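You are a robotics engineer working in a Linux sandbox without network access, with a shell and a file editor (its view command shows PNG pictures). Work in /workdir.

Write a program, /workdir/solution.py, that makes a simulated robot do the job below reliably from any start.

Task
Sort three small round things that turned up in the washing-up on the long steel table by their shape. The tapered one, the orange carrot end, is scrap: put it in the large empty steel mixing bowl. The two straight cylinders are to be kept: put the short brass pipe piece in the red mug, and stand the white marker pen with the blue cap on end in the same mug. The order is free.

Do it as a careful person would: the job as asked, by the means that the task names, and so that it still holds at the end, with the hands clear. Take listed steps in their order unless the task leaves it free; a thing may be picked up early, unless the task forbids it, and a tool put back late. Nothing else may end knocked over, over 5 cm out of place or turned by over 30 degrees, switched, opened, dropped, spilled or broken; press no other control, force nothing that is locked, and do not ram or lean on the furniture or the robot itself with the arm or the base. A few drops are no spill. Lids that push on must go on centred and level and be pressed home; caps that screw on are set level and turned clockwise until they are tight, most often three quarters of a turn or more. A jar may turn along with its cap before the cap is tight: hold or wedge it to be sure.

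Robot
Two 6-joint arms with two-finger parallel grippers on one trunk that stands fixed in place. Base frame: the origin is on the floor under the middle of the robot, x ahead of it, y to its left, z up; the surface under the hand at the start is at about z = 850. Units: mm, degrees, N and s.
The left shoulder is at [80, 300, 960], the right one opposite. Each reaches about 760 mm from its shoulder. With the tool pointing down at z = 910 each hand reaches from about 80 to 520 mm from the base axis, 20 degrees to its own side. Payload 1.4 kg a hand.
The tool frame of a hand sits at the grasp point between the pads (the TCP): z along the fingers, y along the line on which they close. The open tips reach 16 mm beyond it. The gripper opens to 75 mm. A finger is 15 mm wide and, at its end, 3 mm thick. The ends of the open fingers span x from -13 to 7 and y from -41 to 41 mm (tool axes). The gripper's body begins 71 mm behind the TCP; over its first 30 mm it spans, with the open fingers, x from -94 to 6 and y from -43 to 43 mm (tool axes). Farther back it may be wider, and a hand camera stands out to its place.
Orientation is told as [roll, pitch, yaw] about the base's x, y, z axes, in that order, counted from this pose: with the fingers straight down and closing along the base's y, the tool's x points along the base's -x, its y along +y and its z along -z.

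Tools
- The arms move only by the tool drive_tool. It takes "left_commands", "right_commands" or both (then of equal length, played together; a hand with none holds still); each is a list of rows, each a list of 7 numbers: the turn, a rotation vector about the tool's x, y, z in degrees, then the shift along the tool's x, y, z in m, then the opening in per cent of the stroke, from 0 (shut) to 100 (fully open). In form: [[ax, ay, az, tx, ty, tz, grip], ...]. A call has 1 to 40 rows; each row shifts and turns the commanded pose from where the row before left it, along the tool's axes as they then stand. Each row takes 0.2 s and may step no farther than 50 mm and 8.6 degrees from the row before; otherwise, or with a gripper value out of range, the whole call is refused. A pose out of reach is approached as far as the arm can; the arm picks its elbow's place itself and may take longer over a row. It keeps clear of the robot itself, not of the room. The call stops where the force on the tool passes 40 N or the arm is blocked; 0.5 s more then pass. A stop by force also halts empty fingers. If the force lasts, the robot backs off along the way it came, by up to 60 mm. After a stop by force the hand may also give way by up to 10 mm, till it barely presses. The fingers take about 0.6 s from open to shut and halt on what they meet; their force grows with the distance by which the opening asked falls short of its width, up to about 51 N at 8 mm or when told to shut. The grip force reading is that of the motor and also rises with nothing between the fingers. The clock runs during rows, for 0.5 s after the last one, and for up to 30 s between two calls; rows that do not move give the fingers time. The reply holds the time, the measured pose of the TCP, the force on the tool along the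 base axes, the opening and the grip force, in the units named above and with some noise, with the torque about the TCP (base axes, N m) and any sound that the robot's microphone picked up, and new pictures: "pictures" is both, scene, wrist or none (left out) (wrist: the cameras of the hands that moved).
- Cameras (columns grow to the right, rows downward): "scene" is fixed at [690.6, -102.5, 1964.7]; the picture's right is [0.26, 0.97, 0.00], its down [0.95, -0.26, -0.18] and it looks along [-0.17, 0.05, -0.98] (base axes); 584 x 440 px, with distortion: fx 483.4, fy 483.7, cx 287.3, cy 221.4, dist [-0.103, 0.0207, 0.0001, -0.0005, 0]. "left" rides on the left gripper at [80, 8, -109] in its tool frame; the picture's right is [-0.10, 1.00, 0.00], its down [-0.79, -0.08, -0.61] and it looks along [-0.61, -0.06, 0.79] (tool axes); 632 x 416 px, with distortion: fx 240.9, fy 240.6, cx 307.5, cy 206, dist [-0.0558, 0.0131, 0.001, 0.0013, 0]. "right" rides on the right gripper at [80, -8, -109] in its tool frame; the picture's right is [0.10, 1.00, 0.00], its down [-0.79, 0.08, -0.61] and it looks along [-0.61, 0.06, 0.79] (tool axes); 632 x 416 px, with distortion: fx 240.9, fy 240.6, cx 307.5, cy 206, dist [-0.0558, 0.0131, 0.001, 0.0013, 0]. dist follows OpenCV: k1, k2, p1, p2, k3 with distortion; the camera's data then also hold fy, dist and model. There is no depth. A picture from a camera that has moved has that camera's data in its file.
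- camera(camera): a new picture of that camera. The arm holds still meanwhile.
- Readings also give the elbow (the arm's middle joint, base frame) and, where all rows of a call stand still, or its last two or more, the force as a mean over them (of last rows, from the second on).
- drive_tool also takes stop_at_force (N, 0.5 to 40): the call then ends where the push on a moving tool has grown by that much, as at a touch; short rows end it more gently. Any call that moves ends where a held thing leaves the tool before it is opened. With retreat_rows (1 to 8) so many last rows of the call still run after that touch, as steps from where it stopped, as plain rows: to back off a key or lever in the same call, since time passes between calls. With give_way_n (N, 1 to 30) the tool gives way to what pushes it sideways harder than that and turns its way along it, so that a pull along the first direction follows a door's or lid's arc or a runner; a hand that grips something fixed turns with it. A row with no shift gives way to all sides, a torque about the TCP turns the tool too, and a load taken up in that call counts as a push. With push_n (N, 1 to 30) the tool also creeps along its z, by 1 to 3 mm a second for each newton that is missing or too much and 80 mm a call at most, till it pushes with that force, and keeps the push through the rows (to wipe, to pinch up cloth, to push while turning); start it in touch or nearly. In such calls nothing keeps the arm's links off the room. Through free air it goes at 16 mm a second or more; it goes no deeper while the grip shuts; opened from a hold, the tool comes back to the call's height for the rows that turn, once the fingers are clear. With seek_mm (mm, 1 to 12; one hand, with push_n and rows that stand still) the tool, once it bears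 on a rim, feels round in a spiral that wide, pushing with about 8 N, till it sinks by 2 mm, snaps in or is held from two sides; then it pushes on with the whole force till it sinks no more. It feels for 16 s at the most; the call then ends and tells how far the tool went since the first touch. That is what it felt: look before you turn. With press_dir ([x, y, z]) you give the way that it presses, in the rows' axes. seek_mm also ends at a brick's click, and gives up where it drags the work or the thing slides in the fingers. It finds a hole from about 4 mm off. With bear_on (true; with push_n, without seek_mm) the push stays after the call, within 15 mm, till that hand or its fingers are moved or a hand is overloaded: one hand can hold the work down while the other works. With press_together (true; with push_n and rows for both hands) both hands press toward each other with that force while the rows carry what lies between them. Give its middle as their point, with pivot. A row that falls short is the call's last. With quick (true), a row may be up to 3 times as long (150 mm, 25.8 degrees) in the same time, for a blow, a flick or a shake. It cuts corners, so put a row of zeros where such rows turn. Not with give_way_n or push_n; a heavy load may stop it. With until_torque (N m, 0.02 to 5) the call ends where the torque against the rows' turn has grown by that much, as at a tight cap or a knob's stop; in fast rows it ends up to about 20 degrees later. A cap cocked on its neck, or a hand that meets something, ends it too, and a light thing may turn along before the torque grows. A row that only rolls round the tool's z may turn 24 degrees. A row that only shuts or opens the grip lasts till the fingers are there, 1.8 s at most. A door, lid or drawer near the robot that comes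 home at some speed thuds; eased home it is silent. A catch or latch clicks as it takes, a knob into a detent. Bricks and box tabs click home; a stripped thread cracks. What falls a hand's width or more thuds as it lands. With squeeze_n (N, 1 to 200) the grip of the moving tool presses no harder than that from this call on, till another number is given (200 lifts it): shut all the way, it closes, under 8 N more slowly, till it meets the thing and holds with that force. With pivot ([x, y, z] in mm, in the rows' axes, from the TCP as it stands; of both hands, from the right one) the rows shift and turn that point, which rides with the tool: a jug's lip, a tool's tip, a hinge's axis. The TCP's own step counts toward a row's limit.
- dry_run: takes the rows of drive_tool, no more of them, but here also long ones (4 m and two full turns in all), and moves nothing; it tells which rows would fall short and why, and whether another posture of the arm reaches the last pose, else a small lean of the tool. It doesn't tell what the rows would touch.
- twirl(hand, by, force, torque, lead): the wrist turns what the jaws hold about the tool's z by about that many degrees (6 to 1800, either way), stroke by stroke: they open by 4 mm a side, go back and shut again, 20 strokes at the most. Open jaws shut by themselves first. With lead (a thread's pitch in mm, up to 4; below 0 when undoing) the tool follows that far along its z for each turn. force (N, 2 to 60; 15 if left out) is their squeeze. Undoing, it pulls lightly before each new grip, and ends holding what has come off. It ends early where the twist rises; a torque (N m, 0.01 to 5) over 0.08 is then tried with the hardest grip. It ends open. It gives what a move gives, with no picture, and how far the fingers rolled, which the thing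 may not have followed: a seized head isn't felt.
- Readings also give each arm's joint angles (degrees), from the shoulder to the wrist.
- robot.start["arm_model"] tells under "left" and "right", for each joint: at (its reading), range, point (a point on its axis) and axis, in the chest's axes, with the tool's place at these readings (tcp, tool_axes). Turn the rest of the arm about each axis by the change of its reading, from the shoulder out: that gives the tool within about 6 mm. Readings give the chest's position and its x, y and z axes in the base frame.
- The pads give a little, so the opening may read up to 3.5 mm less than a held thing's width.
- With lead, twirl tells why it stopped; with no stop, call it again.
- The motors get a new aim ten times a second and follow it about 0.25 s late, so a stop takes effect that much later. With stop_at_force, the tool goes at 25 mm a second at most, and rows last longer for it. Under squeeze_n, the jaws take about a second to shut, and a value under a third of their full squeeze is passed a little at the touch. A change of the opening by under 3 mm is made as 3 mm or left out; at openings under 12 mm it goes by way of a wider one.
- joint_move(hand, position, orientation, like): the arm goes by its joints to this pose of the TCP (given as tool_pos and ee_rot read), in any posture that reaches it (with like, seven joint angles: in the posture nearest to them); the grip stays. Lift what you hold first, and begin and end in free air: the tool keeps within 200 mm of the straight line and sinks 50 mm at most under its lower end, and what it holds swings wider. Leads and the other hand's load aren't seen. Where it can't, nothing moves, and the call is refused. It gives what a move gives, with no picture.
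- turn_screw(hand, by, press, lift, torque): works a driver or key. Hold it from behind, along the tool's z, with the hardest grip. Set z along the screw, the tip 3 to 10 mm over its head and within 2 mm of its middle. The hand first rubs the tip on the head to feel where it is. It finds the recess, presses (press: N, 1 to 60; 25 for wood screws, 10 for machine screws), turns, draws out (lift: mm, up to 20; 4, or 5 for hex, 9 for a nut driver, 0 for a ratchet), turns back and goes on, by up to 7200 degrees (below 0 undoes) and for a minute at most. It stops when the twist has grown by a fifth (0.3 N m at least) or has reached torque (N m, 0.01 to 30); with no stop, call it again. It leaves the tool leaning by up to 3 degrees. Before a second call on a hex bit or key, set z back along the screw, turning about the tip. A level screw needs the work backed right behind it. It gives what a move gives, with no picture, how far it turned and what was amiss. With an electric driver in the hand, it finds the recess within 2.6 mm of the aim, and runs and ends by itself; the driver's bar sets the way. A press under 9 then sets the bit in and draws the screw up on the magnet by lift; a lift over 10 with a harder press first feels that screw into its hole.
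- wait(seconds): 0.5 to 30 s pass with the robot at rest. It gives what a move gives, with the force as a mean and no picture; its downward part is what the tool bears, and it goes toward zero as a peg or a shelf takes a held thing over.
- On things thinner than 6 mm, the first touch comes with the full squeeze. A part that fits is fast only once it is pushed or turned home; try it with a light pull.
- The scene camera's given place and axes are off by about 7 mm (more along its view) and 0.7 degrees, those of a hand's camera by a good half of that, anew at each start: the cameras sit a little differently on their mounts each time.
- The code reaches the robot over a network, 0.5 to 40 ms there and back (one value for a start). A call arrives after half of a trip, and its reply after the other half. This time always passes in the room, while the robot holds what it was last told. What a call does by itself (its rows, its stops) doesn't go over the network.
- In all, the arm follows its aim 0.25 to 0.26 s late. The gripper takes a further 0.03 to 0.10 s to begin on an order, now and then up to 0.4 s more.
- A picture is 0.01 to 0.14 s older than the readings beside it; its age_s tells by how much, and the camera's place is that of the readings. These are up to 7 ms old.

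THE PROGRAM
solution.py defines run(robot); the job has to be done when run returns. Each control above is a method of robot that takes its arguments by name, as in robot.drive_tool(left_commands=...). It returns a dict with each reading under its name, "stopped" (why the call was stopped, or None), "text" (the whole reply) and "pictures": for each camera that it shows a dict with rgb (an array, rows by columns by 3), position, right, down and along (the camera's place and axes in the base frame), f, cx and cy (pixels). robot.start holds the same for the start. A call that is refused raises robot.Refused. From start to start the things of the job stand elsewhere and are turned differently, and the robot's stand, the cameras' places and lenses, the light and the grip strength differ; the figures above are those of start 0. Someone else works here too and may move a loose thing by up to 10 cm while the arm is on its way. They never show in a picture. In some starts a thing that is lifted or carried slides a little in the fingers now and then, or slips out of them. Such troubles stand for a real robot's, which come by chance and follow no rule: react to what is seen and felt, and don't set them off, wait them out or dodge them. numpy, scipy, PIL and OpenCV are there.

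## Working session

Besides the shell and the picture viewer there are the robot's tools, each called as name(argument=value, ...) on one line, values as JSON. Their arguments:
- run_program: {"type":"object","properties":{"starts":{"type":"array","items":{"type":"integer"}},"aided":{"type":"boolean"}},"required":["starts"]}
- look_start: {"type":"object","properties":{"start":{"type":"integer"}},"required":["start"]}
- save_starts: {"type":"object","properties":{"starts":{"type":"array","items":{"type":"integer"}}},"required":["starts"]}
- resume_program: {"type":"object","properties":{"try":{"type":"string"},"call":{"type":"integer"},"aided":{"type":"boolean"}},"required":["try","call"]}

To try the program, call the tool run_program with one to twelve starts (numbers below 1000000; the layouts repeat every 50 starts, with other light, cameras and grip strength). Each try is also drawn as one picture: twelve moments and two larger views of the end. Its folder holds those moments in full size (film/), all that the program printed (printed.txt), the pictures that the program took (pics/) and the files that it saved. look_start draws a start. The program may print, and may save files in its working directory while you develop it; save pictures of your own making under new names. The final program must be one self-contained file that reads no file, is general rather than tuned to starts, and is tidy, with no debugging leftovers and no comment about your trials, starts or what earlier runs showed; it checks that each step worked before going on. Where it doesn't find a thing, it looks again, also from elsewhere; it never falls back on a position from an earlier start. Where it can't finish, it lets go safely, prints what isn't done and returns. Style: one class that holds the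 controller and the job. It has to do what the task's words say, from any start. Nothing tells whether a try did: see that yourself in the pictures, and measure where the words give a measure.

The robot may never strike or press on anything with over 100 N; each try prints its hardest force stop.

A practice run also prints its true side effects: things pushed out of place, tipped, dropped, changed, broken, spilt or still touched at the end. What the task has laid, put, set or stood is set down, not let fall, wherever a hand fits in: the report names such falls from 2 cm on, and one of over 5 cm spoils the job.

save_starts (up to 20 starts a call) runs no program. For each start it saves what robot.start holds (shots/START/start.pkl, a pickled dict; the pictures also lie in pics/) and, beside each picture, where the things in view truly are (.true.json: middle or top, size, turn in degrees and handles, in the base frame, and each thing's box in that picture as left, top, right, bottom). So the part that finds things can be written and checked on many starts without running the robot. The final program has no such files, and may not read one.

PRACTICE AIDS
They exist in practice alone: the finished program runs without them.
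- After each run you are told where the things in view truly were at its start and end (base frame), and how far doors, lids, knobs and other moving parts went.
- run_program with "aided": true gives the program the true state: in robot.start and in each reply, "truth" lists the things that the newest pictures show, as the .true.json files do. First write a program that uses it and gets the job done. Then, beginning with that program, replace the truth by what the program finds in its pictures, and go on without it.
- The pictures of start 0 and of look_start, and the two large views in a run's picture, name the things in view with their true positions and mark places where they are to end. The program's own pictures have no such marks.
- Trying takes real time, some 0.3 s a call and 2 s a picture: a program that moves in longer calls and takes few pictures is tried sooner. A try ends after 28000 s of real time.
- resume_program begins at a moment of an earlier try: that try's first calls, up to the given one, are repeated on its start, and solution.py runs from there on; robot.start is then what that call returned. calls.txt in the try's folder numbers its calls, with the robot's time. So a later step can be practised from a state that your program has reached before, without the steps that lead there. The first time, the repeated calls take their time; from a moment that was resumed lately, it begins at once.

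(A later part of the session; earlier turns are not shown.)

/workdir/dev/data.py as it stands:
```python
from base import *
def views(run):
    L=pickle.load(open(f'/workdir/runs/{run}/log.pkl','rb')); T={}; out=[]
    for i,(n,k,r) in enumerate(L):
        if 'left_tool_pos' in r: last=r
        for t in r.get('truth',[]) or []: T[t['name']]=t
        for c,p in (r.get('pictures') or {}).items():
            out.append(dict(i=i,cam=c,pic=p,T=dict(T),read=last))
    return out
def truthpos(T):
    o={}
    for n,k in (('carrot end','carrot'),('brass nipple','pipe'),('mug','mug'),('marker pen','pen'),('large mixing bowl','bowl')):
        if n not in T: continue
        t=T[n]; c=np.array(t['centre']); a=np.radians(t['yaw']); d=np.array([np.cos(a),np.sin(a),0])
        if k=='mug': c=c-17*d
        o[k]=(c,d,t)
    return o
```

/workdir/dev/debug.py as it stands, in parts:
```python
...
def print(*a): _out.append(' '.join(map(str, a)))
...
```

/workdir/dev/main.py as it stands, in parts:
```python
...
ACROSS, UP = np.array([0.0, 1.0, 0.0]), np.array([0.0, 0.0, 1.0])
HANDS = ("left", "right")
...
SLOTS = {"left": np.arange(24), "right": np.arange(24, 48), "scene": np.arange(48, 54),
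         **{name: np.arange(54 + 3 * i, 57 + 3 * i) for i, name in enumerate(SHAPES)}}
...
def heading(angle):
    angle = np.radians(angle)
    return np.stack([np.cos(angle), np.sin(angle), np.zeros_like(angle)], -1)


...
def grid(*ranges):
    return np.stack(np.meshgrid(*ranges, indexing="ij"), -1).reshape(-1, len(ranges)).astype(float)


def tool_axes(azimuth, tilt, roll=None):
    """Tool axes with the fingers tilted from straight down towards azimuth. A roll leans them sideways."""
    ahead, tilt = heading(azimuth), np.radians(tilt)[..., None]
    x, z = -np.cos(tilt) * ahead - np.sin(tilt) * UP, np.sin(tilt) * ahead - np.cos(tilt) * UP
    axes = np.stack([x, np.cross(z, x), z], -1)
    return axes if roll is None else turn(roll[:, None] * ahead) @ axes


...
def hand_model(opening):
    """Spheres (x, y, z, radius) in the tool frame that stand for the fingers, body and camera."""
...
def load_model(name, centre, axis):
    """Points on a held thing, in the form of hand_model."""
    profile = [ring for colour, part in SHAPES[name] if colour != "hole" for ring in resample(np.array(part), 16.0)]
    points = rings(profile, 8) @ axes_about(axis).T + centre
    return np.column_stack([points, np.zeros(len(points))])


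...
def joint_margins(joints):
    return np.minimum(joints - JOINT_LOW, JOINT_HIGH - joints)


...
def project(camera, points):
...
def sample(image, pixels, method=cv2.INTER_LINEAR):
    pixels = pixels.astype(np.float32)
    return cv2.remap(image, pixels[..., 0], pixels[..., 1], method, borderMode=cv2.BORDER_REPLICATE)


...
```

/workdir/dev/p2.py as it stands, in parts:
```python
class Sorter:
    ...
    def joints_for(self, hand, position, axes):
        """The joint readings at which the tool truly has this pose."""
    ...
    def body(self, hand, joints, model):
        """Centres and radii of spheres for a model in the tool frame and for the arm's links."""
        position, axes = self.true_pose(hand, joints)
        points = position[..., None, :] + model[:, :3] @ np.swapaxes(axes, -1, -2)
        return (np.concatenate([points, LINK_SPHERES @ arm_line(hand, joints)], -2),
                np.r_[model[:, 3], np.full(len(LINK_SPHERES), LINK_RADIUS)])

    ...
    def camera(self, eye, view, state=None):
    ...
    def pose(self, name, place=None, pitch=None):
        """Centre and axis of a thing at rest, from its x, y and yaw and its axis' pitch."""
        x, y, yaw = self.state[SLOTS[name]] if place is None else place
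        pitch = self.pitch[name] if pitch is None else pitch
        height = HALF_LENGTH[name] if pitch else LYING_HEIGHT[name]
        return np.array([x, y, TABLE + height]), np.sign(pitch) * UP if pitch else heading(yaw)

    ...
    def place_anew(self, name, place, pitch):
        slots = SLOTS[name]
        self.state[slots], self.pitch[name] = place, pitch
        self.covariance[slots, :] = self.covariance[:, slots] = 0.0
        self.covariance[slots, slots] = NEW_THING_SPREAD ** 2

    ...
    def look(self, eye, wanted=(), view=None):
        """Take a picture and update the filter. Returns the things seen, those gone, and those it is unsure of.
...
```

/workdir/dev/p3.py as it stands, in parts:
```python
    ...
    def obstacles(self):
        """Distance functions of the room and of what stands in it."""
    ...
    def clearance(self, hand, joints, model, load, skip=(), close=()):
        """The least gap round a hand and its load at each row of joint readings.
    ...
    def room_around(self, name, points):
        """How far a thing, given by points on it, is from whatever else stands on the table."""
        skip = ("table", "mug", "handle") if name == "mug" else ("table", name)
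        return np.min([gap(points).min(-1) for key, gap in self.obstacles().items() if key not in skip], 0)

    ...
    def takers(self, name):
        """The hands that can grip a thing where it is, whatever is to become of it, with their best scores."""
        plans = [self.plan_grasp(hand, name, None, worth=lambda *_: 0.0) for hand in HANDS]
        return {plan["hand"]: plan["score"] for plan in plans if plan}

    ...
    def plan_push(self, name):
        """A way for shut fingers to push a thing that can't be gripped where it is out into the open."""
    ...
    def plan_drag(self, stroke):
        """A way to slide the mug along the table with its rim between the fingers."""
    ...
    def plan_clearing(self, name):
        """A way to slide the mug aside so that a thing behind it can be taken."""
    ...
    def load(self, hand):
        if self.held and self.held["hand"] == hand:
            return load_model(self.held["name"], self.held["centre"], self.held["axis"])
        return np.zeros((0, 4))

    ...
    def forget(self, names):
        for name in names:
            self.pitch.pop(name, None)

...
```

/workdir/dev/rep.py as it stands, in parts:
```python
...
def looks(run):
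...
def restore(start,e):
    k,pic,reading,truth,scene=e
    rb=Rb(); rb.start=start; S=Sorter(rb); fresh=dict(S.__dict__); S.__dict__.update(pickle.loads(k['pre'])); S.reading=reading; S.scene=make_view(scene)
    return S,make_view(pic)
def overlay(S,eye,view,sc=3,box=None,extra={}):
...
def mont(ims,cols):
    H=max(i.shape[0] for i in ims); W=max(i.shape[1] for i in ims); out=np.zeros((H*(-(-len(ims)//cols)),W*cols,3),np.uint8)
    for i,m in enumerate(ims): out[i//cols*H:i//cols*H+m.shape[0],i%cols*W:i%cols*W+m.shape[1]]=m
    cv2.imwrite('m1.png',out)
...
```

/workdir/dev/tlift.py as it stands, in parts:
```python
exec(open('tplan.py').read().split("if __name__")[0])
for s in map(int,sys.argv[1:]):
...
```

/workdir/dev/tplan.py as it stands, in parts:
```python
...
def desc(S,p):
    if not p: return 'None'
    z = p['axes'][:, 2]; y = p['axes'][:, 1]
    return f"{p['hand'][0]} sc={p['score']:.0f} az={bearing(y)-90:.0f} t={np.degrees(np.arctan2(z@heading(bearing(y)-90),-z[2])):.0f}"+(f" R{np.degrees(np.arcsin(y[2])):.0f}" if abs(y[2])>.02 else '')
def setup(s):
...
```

```bash
cd /workdir/runs; cat 028_start133/printed.txt | cut -c1-300; grep -v "route\|mug masses" 028_start133/out.txt | cut -c1-240 | sed -n 14,75p; echo ...; tail -22 028_start133/out.txt | cut -c1-240
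```

```text
['Setback: the right hand is held up', 'Setback: the right hand is held up', 'Setback: the right hand is held up', 'Setback: the right hand is held up', 'Setback: the right hand is held up', 'Setback: the right hand is held up', 'Setback: the right hand is held up', 'Setback: the right hand is held 
[40] t=88 look scene gone=[] unsure=[] carrot[-1.  -8.7] (0.1s)
[40] PLAN (1.1s)
[41] opening right 54 -> 53.9 f=0.0
[41] APPROACH right carrot->bowl sc=26.3 p=[ 538.  -113.6  872.6] az=-228 tilt=-30 way=[-14.9  16.6  61. ] q=[ 35.  52.  64.  58. -28. -99.] op=53.574020683499924 yaw=-0.0 stroke=None
[45] t=109 look right gone=[] unsure=[] carrot[-2.3 -6.5] (0.4s)
    settle tol=2.5 n=2 bias=[-0.3  2.7 -4.4] miss=[ 0.9 -0.8  2.9] rot=[-0.3 -0.4 -0.1]
[50] t=114 look right gone=[] unsure=[] carrot[-1.1 -7. ] (0.4s)
Setback: the right hand is held up
[61] t=142 look scene gone=[] unsure=[] carrot[-1.1 -7. ] (0.1s)
[61] t=142 look scene gone=[] unsure=[] carrot[-1.1 -7. ] (0.1s)
[61] PLAN (1.1s)
[62] opening right 54 -> 53.9 f=0.0
[62] APPROACH right carrot->bowl sc=25.3 p=[ 538.1 -112.1  872.7] az=-228 tilt=-24 way=[-12.   13.4  62.5] q=[  34.   54.   58.   63.  -22. -102.] op=53.574020683499924 yaw=-0.0 stroke=None
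[66] t=163 look right gone=[] unsure=[] carrot[-0.9 -6.9] (0.4s)
[70] t=167 look right gone=[] unsure=[] carrot[-1.1 -6. ] (0.4s)
    settle tol=6.5 n=3 bias=[ -7.6   4.4 -14. ] miss=[ 1.9 -2.5  6.6] rot=[-0.8 -1.3  0. ]
Setback: the right hand is held up
[85] t=200 look scene gone=[] unsure=[] carrot[-1.1 -6. ] (0.1s)
[85] t=200 look scene gone=[] unsure=[] carrot[-1.1 -6. ] (0.1s)
[85] PLAN (1.1s)
[86] opening right 54 -> 53.9 f=0.1
[86] APPROACH right carrot->bowl sc=30.0 p=[ 537.7 -110.7  878.4] az=-228 tilt=-36 way=[-17.8  19.8  59.3] q=[ 37.  54.  61.  59. -35. -99.] op=53.574020683499924 yaw=-0.0 stroke=None
[91] t=224 look right gone=[] unsure=[] carrot[-1.1 -6. ] (0.4s)
[94] t=227 look right gone=[] unsure=[] carrot[-0.8 -6.8] (0.4s)
    settle tol=6.5 n=2 bias=[ -2.2   2.4 -13.4] miss=[ 1.  -1.4  7.1] rot=[-1.  -0.6  0. ]
Setback: the right hand is held up
[108] t=259 look scene gone=[] unsure=[] carrot[-0.9 -6.7] (0.1s)
[108] t=259 look scene gone=[] unsure=[] carrot[-0.9 -6.7] (0.1s)
[108] PLAN (1.2s)
[109] opening right 54 -> 53.9 f=0.2
[109] APPROACH right carrot->bowl sc=32.6 p=[ 538.1 -111.6  872.6] az=-228 tilt=-30 way=[-14.9  16.6  61. ] q=[  36.   54.   60.   61.  -28. -101.] op=53.574020683499924 yaw=-0.0 stroke=None
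[114] t=288 look right gone=[] unsure=[] carrot[-1.2 -6.4] (0.4s)
[117] t=291 look right gone=[] unsure=[] carrot[-0.8 -7. ] (0.4s)
    settle tol=6.5 n=5 bias=[ -7.5   8.1 -14. ] miss=[ 1.5 -1.6  9. ] rot=[-0.9 -1.1  0. ]
Setback: the right hand is held up
[133] t=323 look scene gone=[] unsure=[] carrot[-0.8 -7. ] (0.1s)
[133] t=323 look scene gone=[] unsure=[] carrot[-0.8 -6.9] (0.1s)
[133] PLAN (1.1s)
[134] opening right 54 -> 53.9 f=0.1
[134] APPROACH right carrot->bowl sc=38.2 p=[ 538.2 -111.8  872.6] az=-228 tilt=-30 way=[-14.9  16.6  61. ] q=[  36.   54.   60.   61.  -28. -101.] op=53.574020683499924 yaw=-0.0 stroke=None
[139] t=345 look right gone=[] unsure=[] carrot[-0.6 -7.1] (0.4s)
[142] t=348 look right gone=[] unsure=[] carrot[-0.7 -6.8] (0.4s)
    settle tol=6.5 n=4 bias=[ -7.2   4.9 -14. ] miss=[ 2.5 -1.8  8.1] rot=[-1.1 -1.2 -0.1]
Setback: the right hand is held up
[157] t=379 look scene gone=[] unsure=[] carrot[-0.7 -6.8] (0.1s)
[157] t=379 look scene gone=[] unsure=[] carrot[-0.8 -6.8] (0.1s)
[157] PLAN (1.1s)
[158] opening right 54 -> 53.9 f=0.0
[158] APPROACH right carrot->bowl sc=35.3 p=[ 538.2 -111.7  872.6] az=-228 tilt=-30 way=[-14.9  16.6  61. ] q=[  36.   54.   60.   61.  -28. -101.] op=53.574020683499924 yaw=-0.0 stroke=None
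[163] t=403 look right gone=[] unsure=[] carrot[-0.5 -6.9] (0.4s)
[167] t=407 look right gone=[] unsure=[] carrot[-0.6 -6.5] (0.4s)
    settle tol=6.5 n=2 bias=[ -4.8   4.1 -11.8] miss=[ 2.2 -1.   7.1] rot=[-0.7 -1.3  0.1]
Setback: the right hand is held up
[181] t=438 look scene gone=[] unsure=[] carrot[-0.6 -6.5] (0.1s)
[181] t=438 look scene gone=[] unsure=[] carrot[-0.6 -6.4] (0.1s)
[181] PLAN (1.2s)
[182] opening right 54 -> 53.9 f=0.1
[182] APPROACH right carrot->bowl sc=45.4 p=[ 538.2 -111.1  872.4] az=-228 tilt=-36 way=[-17.8  19.8  59.3] q=[  37.   55.   62.   59.  -35. -100.] op=53.574020683499924 yaw=-0.0 stroke=None
[187] t=461 look right gone=[] unsure=[] carrot[-0.6 -6.7] (0.4s)
[190] t=464 look right gone=[] unsure=[] carrot[-0.6 -6.4] (0.4s)
Setback: the right hand is held up
[201] t=492 look scene gone=[] unsure=[] carrot[-0.6 -6.4] (0.1s)
...
[247] t=604 look scene gone=[] unsure=[] carrot[-0.6 -6.5] (0.1s)
[247] PLAN (1.2s)
[248] opening right 54 -> 53.9 f=0.1
[248] APPROACH right carrot->bowl sc=41.7 p=[ 538.1 -111.3  872.4] az=-222 tilt=-36 way=[-19.8  17.8  59.3] q=[  37.   50.   71.   50.  -34. -108.] op=53.574020683499924 yaw=-0.0 stroke=None
    route right n=82 clear=[ 59.  37.  42.  34.  89. 124.  99.  91. 103.  49.  38.] (0.5s)
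[253] t=627 look right gone=[] unsure=[] carrot[-0.9 -6.3] (0.4s)
[256] t=630 look right gone=[] unsure=[] carrot[-0.9 -6.4] (0.4s)
[259] t=634 look right gone=[] unsure=[] carrot[-0.8 -6.3] (0.4s)
    settle tol=1.5 n=2 bias=[1.4 0.1 2. ] miss=[ 0.   0.7 -0.7] rot=[ 0.2 -0.2  0. ]
  -> True
[262] opening right 0 -> 31.9 f=10.7
[266] t=642 look right gone=[] unsure=[] | held c=[-4.   0.3  8.8] ax=[ 58.7  -0.  -80.9] op=31.9 err=[-1.2 -5.  -2.8] true=[541. -78. 913.] (0.2s)
[266] APPROACH right bowl-> sc=21.8 p=[ 583.8 -303.7  873.8] az=42 tilt=42 way=[  0.   0. 125.] q=[ -7.  40.  80.  28.  31. -44.] op=None yaw=0.0 stroke=None
    route right n=60 clear=[53. 39. 61. 51. 32. 30. 40. 56. 74. 67.] (0.5s)
[270] t=658 look right gone=[] unsure=[] | held c=[-3.9  0.3  8.2] ax=[ 58.8  -0.  -80.9] op=31.9 err=[-0.5 -2.8 -2.6] true=[ 591. -295.  997.] (0.2s)
[276] t=664 look right gone=[] unsure=[] | held c=[-3.7  0.3  8.1] ax=[ 58.8  -0.  -80.9] op=31.9 err=[-0.6 -4.  -2.9] true=[ 590. -293.  923.] (0.2s)
  -> True
[282] opening right 48 -> 48.1 f=0.1
    route right n=69 clear=[57. 67. 77. 74. 68. 60. 52. 61. 53. 50. 52. 59.] (0.4s)
[293] t=696 look scene gone=[] unsure=[] carrot(LYING)[-1.8 -5.3] (0.1s)
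    mug masses {'pen': array([0., 0.])} true [-146.  -105.2  -26. ]
[293] t=696 look scene gone=[] unsure=[] carrot(LYING)[-2.1 -5.6] (0.1s)
```

View /workdir/runs/028_start133/film.png

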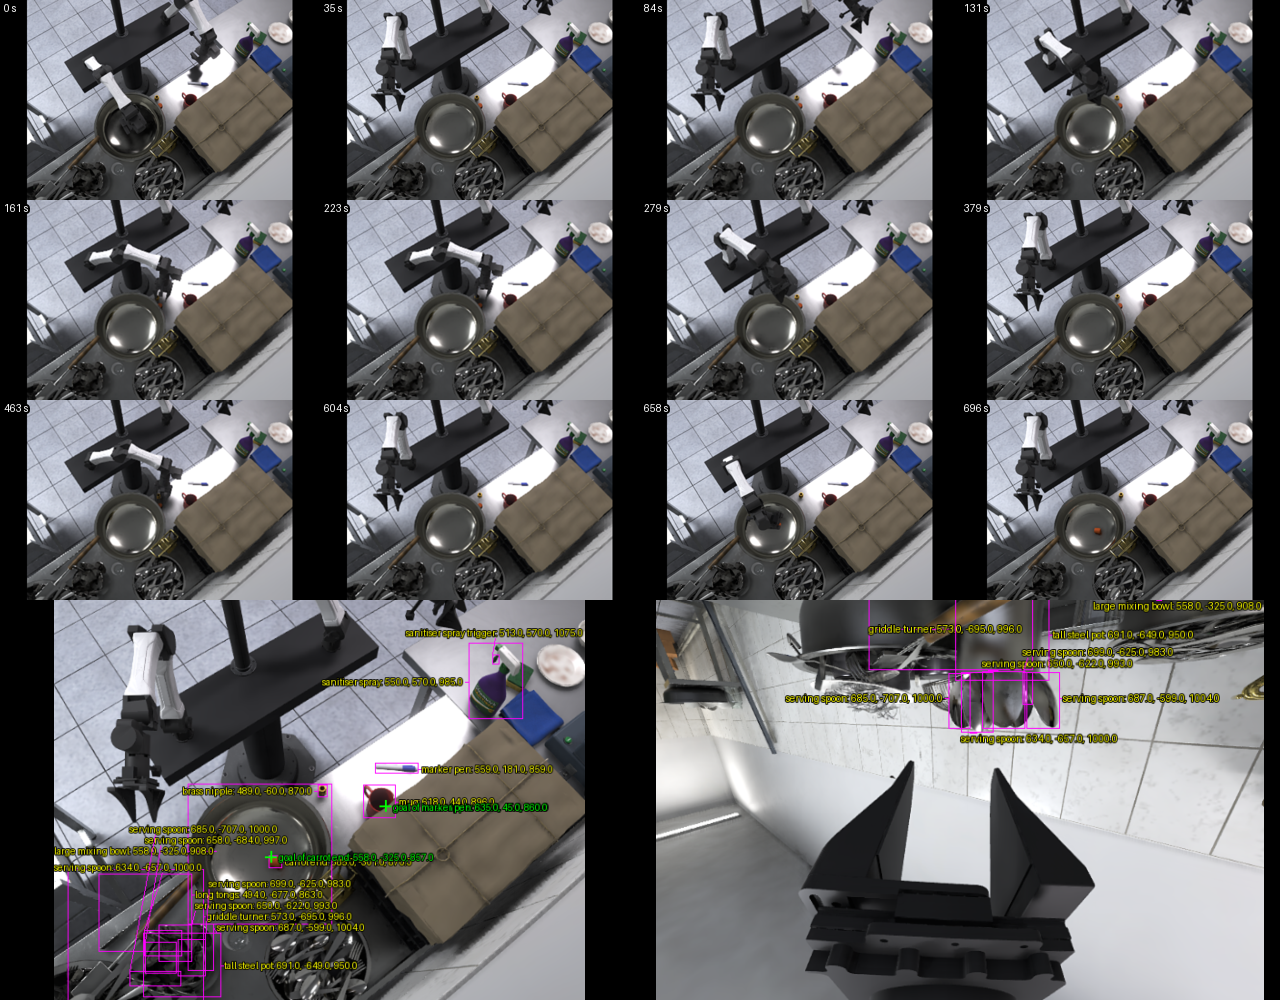

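```bash
cd /workdir/runs && sed -n 1,28p 028_start133/out.txt | cut -c1-240; cd ../dev; cat > /tmp/s133.py <<'EOF'
exec(open('rep.py').read().split("if __name__")[0])
start,E=looks('028_start133'); ims=[]
for n in list(E)[:6]:
    S,view=restore(start,E[n]); k=E[n][0]
    print(n,k['eye'],k['wanted'],{m:S.pose(m)[0] for m in S.pitch},S.in_mug,S.front,S.bowl)
    if len(ims)<4:
        ims.append(overlay(S,k['eye'],view,3,(260,100,220,180)) if k['eye']=='scene' else overlay(S,k['eye'],view,1))
mont(ims,2)
EOF
PYTHONPATH=.:$PYTHONPATH python3 /tmp/s133.py
```

```text
[0] t=0 look scene gone=[] unsure=[] mug[ -7.6 -23.1] (0.1s)
    mug masses {'pipe': array([14.1, 20.6]), 'pen': array([0., 0.])} true [-147.  -136.2  -26. ]
[0] t=0 look scene gone=[] unsure=[] carrot[ -6.7 -23.2] mug[ -7.8 -22.6] (0.1s)
    route left n=27 clear=[151. 159. 145. 128. 112.  96.  81.  66.  64.  65.  72.  79.  61.  54.] (0.2s)
    route right n=34 clear=[71. 90. 97. 80. 63. 49. 36. 35. 38. 51. 37. 51.] (0.2s)
[19] t=35 look scene gone=[] unsure=[] carrot[ -6.7 -23.2] (0.1s)
    mug masses {'pen': array([0., 0.])} true [-147.  -136.2  -26. ]
[19] t=35 look scene gone=[] unsure=[] carrot[ -6.7 -23.2] (0.1s)
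[20] opening right 35 -> 35.1 f=0.0
[22] opening right 75 -> 75.1 f=0.1
mount right [-5.8 -0.2  3.6]
    route right n=40 clear=[ 46.  60.  35.  46.  84. 103.  99.  77.  72.  55.] (0.3s)
[26] t=48 look right gone=[] unsure=['mug'] carrot[ -2.2 -11.1] (0.6s)
    route right n=40 clear=[ 49.  69.  81. 101. 122. 115.  86.  47.  43.  41.] (0.3s)
[30] opening left 35 -> 35.1 f=0.0
[32] opening left 75 -> 75.1 f=0.0
mount left [-3.4  1.   4.8]
    route left n=49 clear=[ 59.  60.  37.  54.  82. 115. 148. 132. 114. 101.  84.  63.  56.] (0.3s)
[36] t=74 look left gone=[] unsure=['mug'] carrot[-1.9 -9.7] pipe[-2.7 -5.6] (0.8s)
    route left n=50 clear=[ 61.  79. 104. 121. 141. 166. 126.  92.  61.  60.] (0.4s)
[40] t=88 look scene gone=[] unsure=[] carrot[-1.  -8.7] pipe[-1.7 -7.2] (0.2s)
    mug masses {'pen': array([0., 0.])} true [-147.  -136.2  -26. ]
[40] t=88 look scene gone=[] unsure=[] carrot[-1.  -8.7] (0.1s)
[40] PLAN (1.1s)
[41] opening right 54 -> 53.9 f=0.0
[41] APPROACH right carrot->bowl sc=26.3 p=[ 538.  -113.6  872.6] az=-228 tilt=-30 way=[-14.9  16.6  61. ] q=[ 35.  52.  64.  58. -28. -99.] op=53.574020683499924 yaw=-0.0 stroke=None
    route right n=78 clear=[ 61.  51.  64.  70. 100. 100.  75.  45.  45.  54.  38.  39.] (0.4s)
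[45] t=109 look right gone=[] unsure=[] carrot[-2.3 -6.5] (0.4s)
0 scene ['carrot'] {'mug': array([627.3,  22.1, 896. ])} {} 437.9999999999999 [ 546. -346.]
19 scene ['carrot'] {'mug': array([627.2,  22.6, 896. ]), 'carrot': array([ 533.3, -129.2,  867. ])} {'pipe': array([14.1, 20.6]), 'pen': array([0., 0.])} 437.5734770710626 [ 548. -346.]
26 right ['carrot', 'mug'] {'mug': array([627.2,  22.6, 896. ]), 'carrot': array([ 533.3, -129.2,  867. ])} {'pen': array([0., 0.]), 'pipe': array([14.1, 20.6])} 437.5734770710626 [ 548. -346.]
36 left ['pipe', 'mug'] {'mug': array([631.6,  34.2, 896. ]), 'carrot': array([ 537.8, -117.1,  867. ])} {'pen': array([0., 0.]), 'pipe': array([14.1, 20.6])} 437.5734770710626 [ 548. -346.]
40 scene ['carrot'] {'mug': array([633.,  37., 896.]), 'carrot': array([ 539. , -114.7,  867. ])} {'pen': array([0., 0.]), 'pipe': array([14.1, 20.6])} 442.33327470562267 [ 553. -334.]
45 right ['carrot'] {'mug': array([633.,  37., 896.]), 'carrot': array([ 539. , -114.7,  867. ])} {'pen': array([0., 0.]), 'pipe': array([14.1, 20.6])} 442.33327470562267 [ 553. -334.]
```

View /workdir/dev/m1.png

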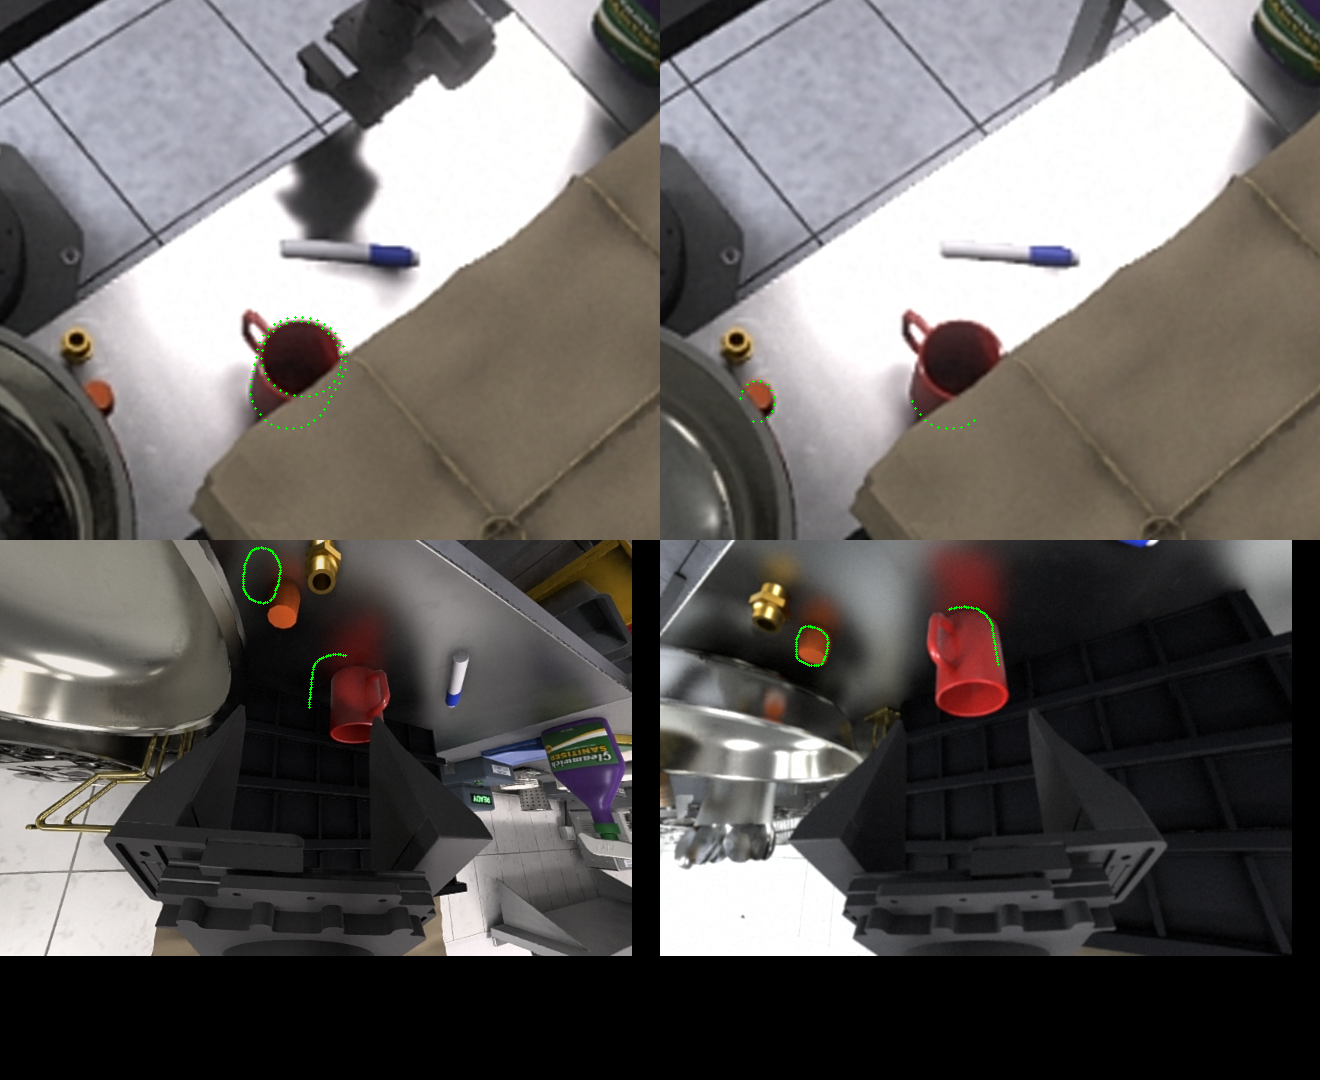

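```bash
cd /workdir/dev && cat > /tmp/pc.py <<'EOF'
exec(open('rep.py').read().split("if __name__")[0])
import glob,os
rows=[]; seen=set()
for f in sorted(glob.glob('../runs/*/log.pkl'))[::-1]:
    run=f.split('/')[2]; s=run.split('start')[1]
    if s in seen or int(run[:3])<17: continue
    try: start,E=looks(run)
    except Exception as e: continue
    L=[n for n,e in E.items() if e[0]['eye']=='scene' and e[1] is not None]
    if not L: continue
    try: S,view=restore(start,E[L[-1]]); cam=S.camera('scene',view)
    except Exception: continue
    seen.add(s); rows.append((run,cam,view['rgb'].astype(np.uint8),S.front,S.bowl))
pickle.dump(rows,open('/tmp/pc.pkl','wb'))
rows.sort(key=lambda r:r[1]['position'][0]-r[3])
print(len(rows)); print([(r[0][9:],int(r[1]['position'][0]-r[3])) for r in rows])
EOF
PYTHONPATH=.:$PYTHONPATH python3 /tmp/pc.py
```

```text
50
[('52', -307), ('28', -245), ('64', -213), ('58', -209), ('69', -189), ('63', -183), ('84', -180), ('83', -170), ('88', -144), ('57', -144), ('50', -135), ('60', -132), ('89', -132), ('87', -115), ('2', -96), ('67', -78), ('74', -31), ('76', -31), ('70', -26), ('51', -17), ('136', -16), ('24', 13), ('53', 18), ('86', 30), ('73', 46), ('66', 53), ('65', 71), ('75', 95), ('1', 101), ('12', 116), ('79', 116), ('68', 120), ('85', 122), ('71', 130), ('78', 142), ('62', 142), ('82', 161), ('27', 205), ('35', 228), ('77', 231), ('0', 234), ('135', 247), ('61', 257), ('72', 258), ('29', 262), ('81', 270), ('55', 307), ('56', 349), ('54', 398), ('133', 460)]
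```

```bash
cd /workdir/dev && cat > /tmp/pc2.py <<'EOF'
exec(open('rep.py').read().split("if __name__")[0])
rows=pickle.load(open('/tmp/pc.pkl','rb')); rows.sort(key=lambda r:-(r[1]['position'][0]-r[3])); ims=[]
# rectify each picture onto the plane z=1250, in room coordinates (x from the front edge, y from the bowl)
for run,cam,rgb,front,bowl in rows[:6]+[rows[20],rows[30],rows[45]]:
    xs=np.arange(150,420,1.); ys=np.arange(50,900,2.)
    P=grid(xs+front,ys+bowl[1],[1250]).reshape(len(xs),-1,3)
    im=np.ascontiguousarray(sample(rgb,project(cam,P))[...,::-1])
    for x in (220,240,260,280): im[x-150,::4]=(0,255,0) if x==260 else (0,0,255)
    cv2.putText(im,f"{run[9:]} {cam['position'][0]-front:.0f} z{cam['position'][2]:.0f}",(5,20),0,.6,(0,255,255),2); ims.append(im)
mont(ims,3)
EOF
PYTHONPATH=.:$PYTHONPATH python3 /tmp/pc2.py
```

```text
(no output)
```

View /workdir/dev/m1.png

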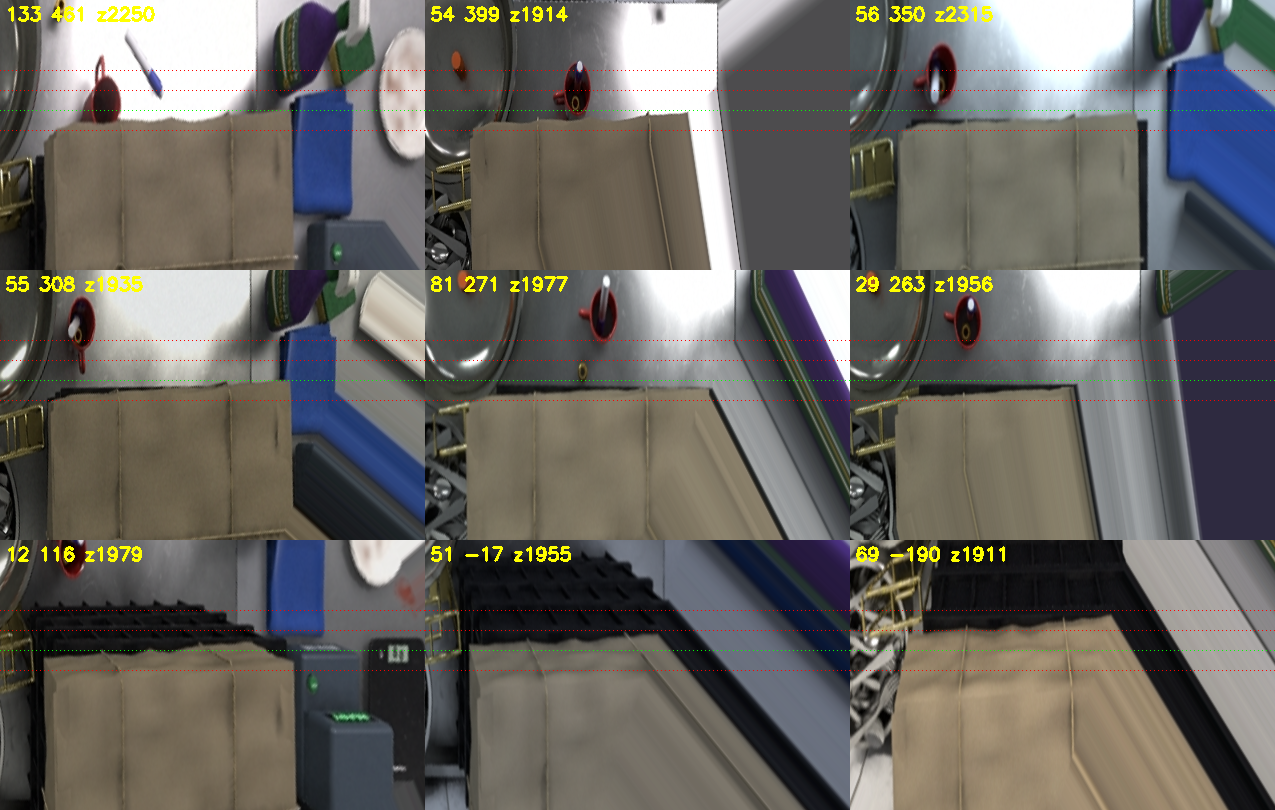

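```bash
cd /workdir/runs && echo 81; grep -v "route\|mug masses" 028_start81/out.txt | cut -c1-200 | grep -n -B5 -A3 "pipe has moved"; echo 84; grep -v "route\|mug masses" 028_start84/out.txt | cut -c1-250 | grep -B7 -A1 "Setback"; echo 88;  grep -v "route\|mug masses" 028_start88/out.txt | cut -c1-220 | grep -B4 -A3 "not where"
```

```text
81
33-[92] t=192 look scene gone=[] unsure=[] carrot[-3.  -3.3] mug[ 0.5 -3.1] pen[ 2.3 -2.4] pipe[-0.2 -3.6] (0.6s)
34-[92] PLAN (0.6s)
35-[93] opening left 52 -> 51.9 f=0.1
36-[93] APPROACH left pipe->mug sc=7.0 p=[633.5   9.8 891.8] az=6 tilt=54 way=[-38.6  -4.1  52.2] q=[-33.  61.  45.  28.  30. -25.] op=51.6 yaw=0.0 stroke=None
37-[97] t=211 look left gone=[] unsure=[] mug[ 0.3 -3.1] pipe[-3.4 -5.5] (0.7s)
38:Setback: the pipe has moved
39-[102] t=228 look scene gone=[] unsure=[] carrot[-3.8 -3.4] mug[ 0.2 -3.1] pen[ 2.4 -2.4] pipe[-1.5 -4.6] (0.3s)
40-[102] t=228 look scene gone=[] unsure=[] carrot[-3.8 -3.5] mug[ 0.2 -3.1] pen[ 2.4 -2.3] pipe[-1.  -4.5] (0.5s)
41-Setback: no way found to take what is left
84
[88] t=183 look scene gone=[] unsure=[] carrot[ 3.4 -3.3] mug[ 3.8 -0. ] pen[ 1.9 -0.4] pipe[3.9 0.1] (0.3s)
[88] t=183 look scene gone=[] unsure=[] carrot[ 3.5 -3.3] mug[ 3.8 -0. ] pen[ 1.9 -0.3] pipe[3.9 0.2] (0.6s)
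[88] PLAN (1.2s)
[89] opening left 52 -> 52.0 f=0.2
[89] APPROACH left pipe->mug sc=2.7 p=[580.9 119.7 892.3] az=-78 tilt=48 way=[-7.2 34.1 54.9] q=[-11.  48.  62.  43. -43.  59.] op=51.6 yaw=0.0 stroke=None
[93] t=201 look left gone=[] unsure=[] mug[ 3.6 -0. ] pen[1.7 0. ] pipe[3.6 0.5] (0.9s)
[97] t=205 look left gone=[] unsure=[] mug[ 2.8 -0.3] pen[0.7 0.1] pipe[ 3.2 -1. ] (0.9s)
Setback: the pipe has moved
[103] t=222 look scene gone=[] unsure=[] carrot[ 2.6 -3. ] mug[ 2.9 -0.1] pen[0.9 0.2] pipe[ 3.3 -0.6] (0.3s)
--
[205] APPROACH left mug-> sc=9.6 p=[666.4  79.2 970. ] az=-54 tilt=76 way=[ 22.8 -10.2 105. ] q=[-12.  43.  78. -16. -41.  13.] op=None yaw=0.0 stroke=None
[209] t=450 look left gone=[] unsure=[] | held c=[41.8 -0.5 24.4] ax=[97.6 -0.  22. ] op=16.6 err=[ 8.2  2.  -0.7] true=[ 688.   54. 1029.] (0.3s)
[210] t=450 look right gone=[] unsure=[] mug[3.1 0.7] | held c=[41.8 -0.5 24.4] ax=[97.6 -0.  22. ] op=16.6 err=[ 8.2  2.  -0.7] true=[ 688.   54. 1029.] (0.3s)
    SIDE c=[45.  -0.6 21.4] ax=[97.9 -0.1 20.4] foot=[ -3.6   2.4 102.4] relerr=[ 2.9  4.2 -3.2] (0.0s)
[214] t=454 look left gone=[] unsure=[] mug[ 3.1 -0.1] | held c=[42.3 -0.1 21.4] ax=[97.9 -0.4 20.6] op=16.6 err=[ 1.4  5.4 -1.2] true=[674.  61. 976.] (0.5s)
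[215] t=454 look right gone=[] unsure=[] mug[ 3.1 -0.2] | held c=[42.3 -0.1 21.4] ax=[97.9 -0.4 20.6] op=16.6 err=[ 1.4  5.4 -1.2] true=[674.  61. 976.] (0.3s)
    SIDE c=[41.7 -0.1 25.7] ax=[97.9 -0.4 20.6] foot=[-19.7   6.9  50.9] relerr=[ 0.8  2.1 -1.6] (0.0s)
Setback: the left hand is held up
[226] opening right 75 -> 75.0 f=0.1
--
[243] APPROACH left mug-> sc=20.8 p=[699.4  45.2 976.8] az=-6 tilt=80 way=[-20.2  14.7 105. ] q=[-27.  46.  74. -25.  21.  -3.] op=None yaw=0.0 stroke=None
[249] t=505 look left gone=[] unsure=[] | held c=[48.3 -0.2 23.7] ax=[98.1  0.6 19.4] op=16.6 err=[0.9 5.  0. ] true=[ 692.   54. 1027.] (0.4s)
[250] t=505 look right gone=[] unsure=[] mug[2.8 0.2] | held c=[48.3 -0.2 23.7] ax=[98.1  0.6 19.4] op=16.6 err=[0.9 4.  0. ] true=[ 692.   55. 1027.] (0.3s)
    SIDE c=[49.7 -0.3 26.8] ax=[98.   0.5 19.7] foot=[  0.6   0.7 101.6] relerr=[ 0.9  3.3 -1.9] (0.0s)
[254] t=510 look left gone=[] unsure=[] | held c=[48.1 -0.3 25.2] ax=[98.1  0.7 19.5] op=16.6 err=[ 0.6 -0.3 -1.7] true=[711.  45. 976.] (0.4s)
[255] t=510 look right gone=[] unsure=[] mug[2.9 1.1] | held c=[48.1 -0.3 25.2] ax=[98.1  0.7 19.5] op=16.6 err=[ 0.6 -0.3 -1.7] true=[711.  45. 976.] (0.3s)
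    SIDE c=[50.8 -0.3 25. ] ax=[98.1  0.6 19.5] foot=[ 15.6 -12.6  48.2] relerr=[-3.  -1.3 -4.3] (0.0s)
Setback: the left hand is held up
[264] opening right 75 -> 75.0 f=0.0
88
[140] t=307 look left gone=[] unsure=[] mug[-2.2 -5.9] pen[-0.5 -5.7] (0.9s)
[143] t=310 look left gone=[] unsure=[] pen[-0.5 -5.7] (0.9s)
[146] t=314 look left gone=['pen'] unsure=[] (1.1s)
[147] t=314 look scene gone=[] unsure=[] carrot[-2.4 -8.9] mug[-2.1 -6.2] (0.1s)
Setback: the pen is not where it was
[155] t=336 look scene gone=[] unsure=[] carrot[-2.4 -9. ] mug[-2.  -6.4] pen[-0.8 -5.8] (0.2s)
[155] t=336 look scene gone=[] unsure=[] carrot[-2.4 -9. ] mug[-1.9 -6.4] pen[-0.9 -5.9] (0.4s)
[155] PLAN (4.2s)
```

```bash
cd /workdir/dev && cat > /tmp/dm.py <<'EOF'
# all disturbances seen so far: thing, from, to (x from the front edge)
import pickle,glob,numpy as np
N=('carrot end','brass nipple','mug','marker pen')
for f in sorted(glob.glob('../runs/*/log.pkl')):
    run=f.split('/')[2]
    if int(run[:3])<12: continue
    L=pickle.load(open(f,'rb')); last={}; front=None; held=False; out=[]
    for name,k,r in L:
        for t in r.get('truth') or []:
            if t['name']=='large mixing bowl' and front is None: front=t['centre'][0]-108
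        for t in r.get('truth') or []:
            n=t['name']
            if n in N:
                c=np.array(t['centre']); 
                if n in last:
                    c0,y0=last[n]
                    if abs(c[2]-c0[2])<1.5 and c[2]<900 and 40<np.linalg.norm(c-c0)<105 and abs((t['yaw']-y0+180)%360-180)<4: out.append((n.split()[-1],c0[:2],c[:2]))
                last[n]=(c,t['yaw'])
    for n,a,b in out: print(run,n,(a-[front,0]).astype(int),(b-[front,0]).astype(int),'abs x',int(b[0]))
EOF
python3 /tmp/dm.py
```

```text
014_start15 nipple [68 96] [95 47] abs x 545
015_start16 nipple [ 24 104] [71 25] abs x 571
016_start21 mug [177 -50] [196  14] abs x 646
016_start22 nipple [126 140] [189 160] abs x 689
016_start23 mug [169  16] [172 116] abs x 622
016_start25 nipple [149  84] [135  19] abs x 585
016_start26 nipple [16 96] [ 48 154] abs x 548
017_start12 nipple [ 80 171] [ 84 104] abs x 534
017_start24 mug [166   6] [147  59] abs x 597
018_start55 nipple [117 143] [172 122] abs x 672
021_start50 nipple [74 16] [ 89 -40] abs x 539
021_start52 nipple [ 10 107] [ 44 155] abs x 544
021_start54 nipple [ 53 107] [ 65 168] abs x 515
021_start66 nipple [ 24 104] [93 41] abs x 593
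024_start64 nipple [79 30] [122 -14] abs x 622
027_start135 mug [149  67] [143 164] abs x 593
028_start81 nipple [189  14] [237  83] abs x 687
028_start82 mug [182 101] [108 102] abs x 558
028_start84 nipple [ 78 115] [ 77 202] abs x 577
```

```bash
cd /workdir/dev && cat > /tmp/o81.py <<'EOF'
exec(open('tplan.py').read().split("if __name__")[0])
np.set_printoptions(precision=1)
S=setup(31); S.forget(['carrot']); S.place_anew('pipe',np.array([687.,83,0]),90); print(S.pose('mug')[0],S.front,S.pose('pen')[0])
m0=S.state[SLOTS['mug']].copy()
for sb in (0,4):
  S.setbacks=sb
  for off in ((0,0),(0,80),(-57,57),(-80,0),(0,-80),(-57,-57),(-100,200)):
    S.place_anew('mug',m0+np.r_[off,0],90); print(sb,off,S.takers('pipe'),desc(S,S.plan_push('pipe')))
rg=np.random.default_rng(0)
def best(hand,room,maxroll):
    model=hand_model(21+room); mid=S.pose('pipe')[0]
    lo=np.array([-180,-40,-maxroll,4,8,-2.]); hi=np.array([180,85,maxroll,11,16,4.])
    def f(X):
        axes=tool_axes(X[:,0],X[:,1],X[:,2]); pad=np.column_stack([X[:,5],0*X[:,0],X[:,3]])
        pos=mid+X[:,4:5]*UP-(axes@pad[...,None])[...,0]
        q=S.joints_for(hand,pos,axes); m=joint_margins(q).min(-1); c=np.full(len(X),-200.)+m
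        ok=m>0; c[ok]=S.clearance(hand,q[ok],model,np.zeros((0,4)),skip=('pipe',),close=('table',)); return c,pos,q
    X=rg.uniform(lo,hi,(6000,6)); c=f(X)[0]
    for it in range(14):
        top=X[np.argsort(-c)[:40]]; X=np.clip(np.repeat(top,15,0)+rg.normal(size=(600,6))*(hi-lo).clip(max=60)*0.12*0.8**it,lo,hi); X[::15]=top; c=f(X)[0]
    i=np.argmax(c); _,pos,q=f(X[i:i+1]); pts,r=S.body(hand,q[0],model)
    return f"{c[i]:.1f} {X[i]} q={q[0].round()} "+' '.join(f"{k}:{(g(pts)-r).min():.0f}@{np.vstack([model[:,:3],np.zeros((7,3))])[np.argmin(g(pts)-r)].round()}" for k,g in S.obstacles().items() if k!='pipe' and (g(pts)-r).min()<c[i]+4)
for off in ((0,0),(0,-80),(-57,-57),(-100,200)):
    S.place_anew('mug',m0+np.r_[off,0],90)
    for h in HANDS: print(off,h,best(h,20,24),flush=True)
EOF
PYTHONPATH=.:$PYTHONPATH python3 /tmp/o81.py
```

```text
[605.9 143.  896. ] 450.0 [643. 302. 860.]
0 (0, 0) {} None
0 (0, 80) {} None
0 (-57, 57) {} None
0 (-80, 0) {} None
0 (0, -80) {} None
0 (-57, -57) {} None
0 (-100, 200) {} None
4 (0, 0) {} None
4 (0, 80) {'left': np.float64(3.257965969775685)} None
4 (-57, 57) {'left': np.float64(7.099932816805385)} None
4 (-80, 0) {} None
4 (0, -80) {} None
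4 (-57, -57) {} None
4 (-100, 200) {'left': np.float64(3.386912767820372)} None
(0, 0) left -0.3 [-6.7 51.9 24.   7.8 16.   3.6] q=[-27.  71.  28.  32.  31.   6.] surroundings:1@[-90.  40. -47.] mug:-0@[ -3.  34. -70.] handle:-0@[ -3.  17. -70.]
(0, 0) right -5.9 [ 56.3  65.6 -24.   11.   16.    3.9] q=[ 30.  70.  41.   3.  15. -32.] table:-6@[  80.    8. -110.] surroundings:-6@[  2. -24.  16.] handle:-6@[-23.  34. -70.]
(0, -80) left -5.8 [-50.6  63.7   1.6  11.   14.8  -1.2] q=[-12.  57.  62.   4. -34.  21.] table:-6@[  80.   -8. -110.] surroundings:-6@[-3. 24. 15.] mug:-5@[-23. -34. -70.]
(0, -80) right -9.3 [33.5 65.6 -1.4 11.  16.  -0.9] q=[31. 72. 34.  8.  2. -2.] table:-9@[  80.    8. -110.] mug:-9@[   0.    0. -110.] handle:-9@[  22.    0. -110.]
(-57, -57) left 1.0 [-27.3  59.6  11.8  11.   14.3  -2. ] q=[-20.  51.  71.  -3.  -1.  14.] table:2@[  80.   -8. -110.] surroundings:1@[-3. 24. 15.] mug:1@[   0.    0. -110.]
(-57, -57) right -2.1 [ 36.8  63.  -21.   11.   16.    1.4] q=[ 34.  75.  27.  13.  -7. -20.] table:-2@[  80.    8. -110.] surroundings:-2@[  2. -24.  16.] mug:-1@[ -44.    0. -105.] handle:1@[  80.    8. -110.]
(-100, 200) left 11.3 [-0.  54.7  0.3 11.  10.9 -2. ] q=[-23.  58.  55.  15.  19. -14.] table:13@[  80.   -8. -110.] surroundings:11@[-3. 24. 15.]
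(-100, 200) right 4.6 [ 8.8 61.  24.  11.  15.9  4. ] q=[32. 75. 27. 15. -9. 32.] table:5@[  80.   -8. -110.] surroundings:5@[ -3. -24.  15.]
```

```bash
cd /workdir/dev && cat > /tmp/r81.py <<'EOF'
exec(open('rep.py').read().split("if __name__")[0]); import time
exec('def desc'+open('tplan.py').read().split('def desc')[1].split('def setup')[0])
start,E=looks('028_start81'); S,view=restore(start,E[102]); S.look('scene',['pipe','pen','carrot'],view)
print(S.front,S.bowl,{n:S.pose(n)[0] for n in S.pitch},S.handle,S.room_around('pipe',load_model('pipe',*S.pose('pipe'))[:,:3]))
for sb in (0,2,4):
    S.setbacks=sb; t0=time.time()
    for L in (50.,80.):
      for ang in (60.,90.,120.,150.,180.):
        p=S.plan_drag(L*heading(ang)); T=copy(S); T.state=S.state.copy(); T.state[SLOTS['mug'][:2]]+=(L*heading(ang))[:2]
        print(sb,L,ang,bool(p),T.takers('pipe'),end=' | ')
    p=S.plan_clearing('pipe'); print('\n',desc(S,p),p and p['stroke'],time.time()-t0)
EOF
PYTHONPATH=.:$PYTHONPATH python3 /tmp/r81.py
cat > /tmp/fr.py <<'EOF'
import pickle,glob,numpy as np
o=[]
for run,cam,rgb,front,bowl in pickle.load(open('/tmp/pc.pkl','rb')): o.append(front-bowl[0]+108)
print(np.sort(o).round())
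EOF
python3 /tmp/fr.py
```

```text
446.9520561127016 [ 553. -279.] {'mug': array([606.1, 139.9, 896. ]), 'pen': array([645.4, 299.7, 860. ]), 'pipe': array([686. ,  78.5, 870. ]), 'carrot': array([ 550.2, -280.5,  867. ])} 268.0 -1.8106103634606825
0 50.0 60.0 True {} | 0 50.0 90.0 True {} | 0 50.0 120.0 True {} | 0 50.0 150.0 True {} | 0 50.0 180.0 True {} | 0 80.0 60.0 False {} | 0 80.0 90.0 True {} | 0 80.0 120.0 True {} | 0 80.0 150.0 True {} | 0 80.0 180.0 True {} | 
 None None 3.1972713470458984
2 50.0 60.0 True {} | 2 50.0 90.0 True {} | 2 50.0 120.0 True {} | 2 50.0 150.0 True {} | 2 50.0 180.0 True {} | 2 80.0 60.0 False {} | 2 80.0 90.0 True {} | 2 80.0 120.0 True {} | 2 80.0 150.0 True {} | 2 80.0 180.0 True {} | 
 None None 3.1235408782958984
4 50.0 60.0 True {'left': np.float64(-13.319744720283884)} | 4 50.0 90.0 True {'left': np.float64(-3.4094984185826407)} | 4 50.0 120.0 True {'left': np.float64(0.1274045851786596)} | 4 50.0 150.0 True {} | 4 50.0 180.0 True {} | 4 80.0 60.0 False {'left': np.float64(3.406706141468043)} | 4 80.0 90.0 True {'left': np.float64(-1.417868002087376)} | 4 80.0 120.0 True {'left': np.float64(4.402998470982979)} | 4 80.0 150.0 True {'left': np.float64(-1.3060311375575733)} | 4 80.0 180.0 True {} | 
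 l sc=41 az=30 t=36 [ 0. 80.  0.] 3.48352313041687
[-11. -11.  -8.  -8.  -7.  -6.  -6.  -5.  -5.  -5.  -4.  -4.  -4.  -4.
  -4.  -4.  -3.  -3.  -3.  -3.  -3.  -3.  -3.  -2.  -2.  -2.  -2.  -1.
  -1.  -1.  -1.  -1.  -1.  -1.  -0.   0.   0.   1.   1.   1.   1.   1.
   1.   2.   2.   2.   3.   4.   7.  11.]
```

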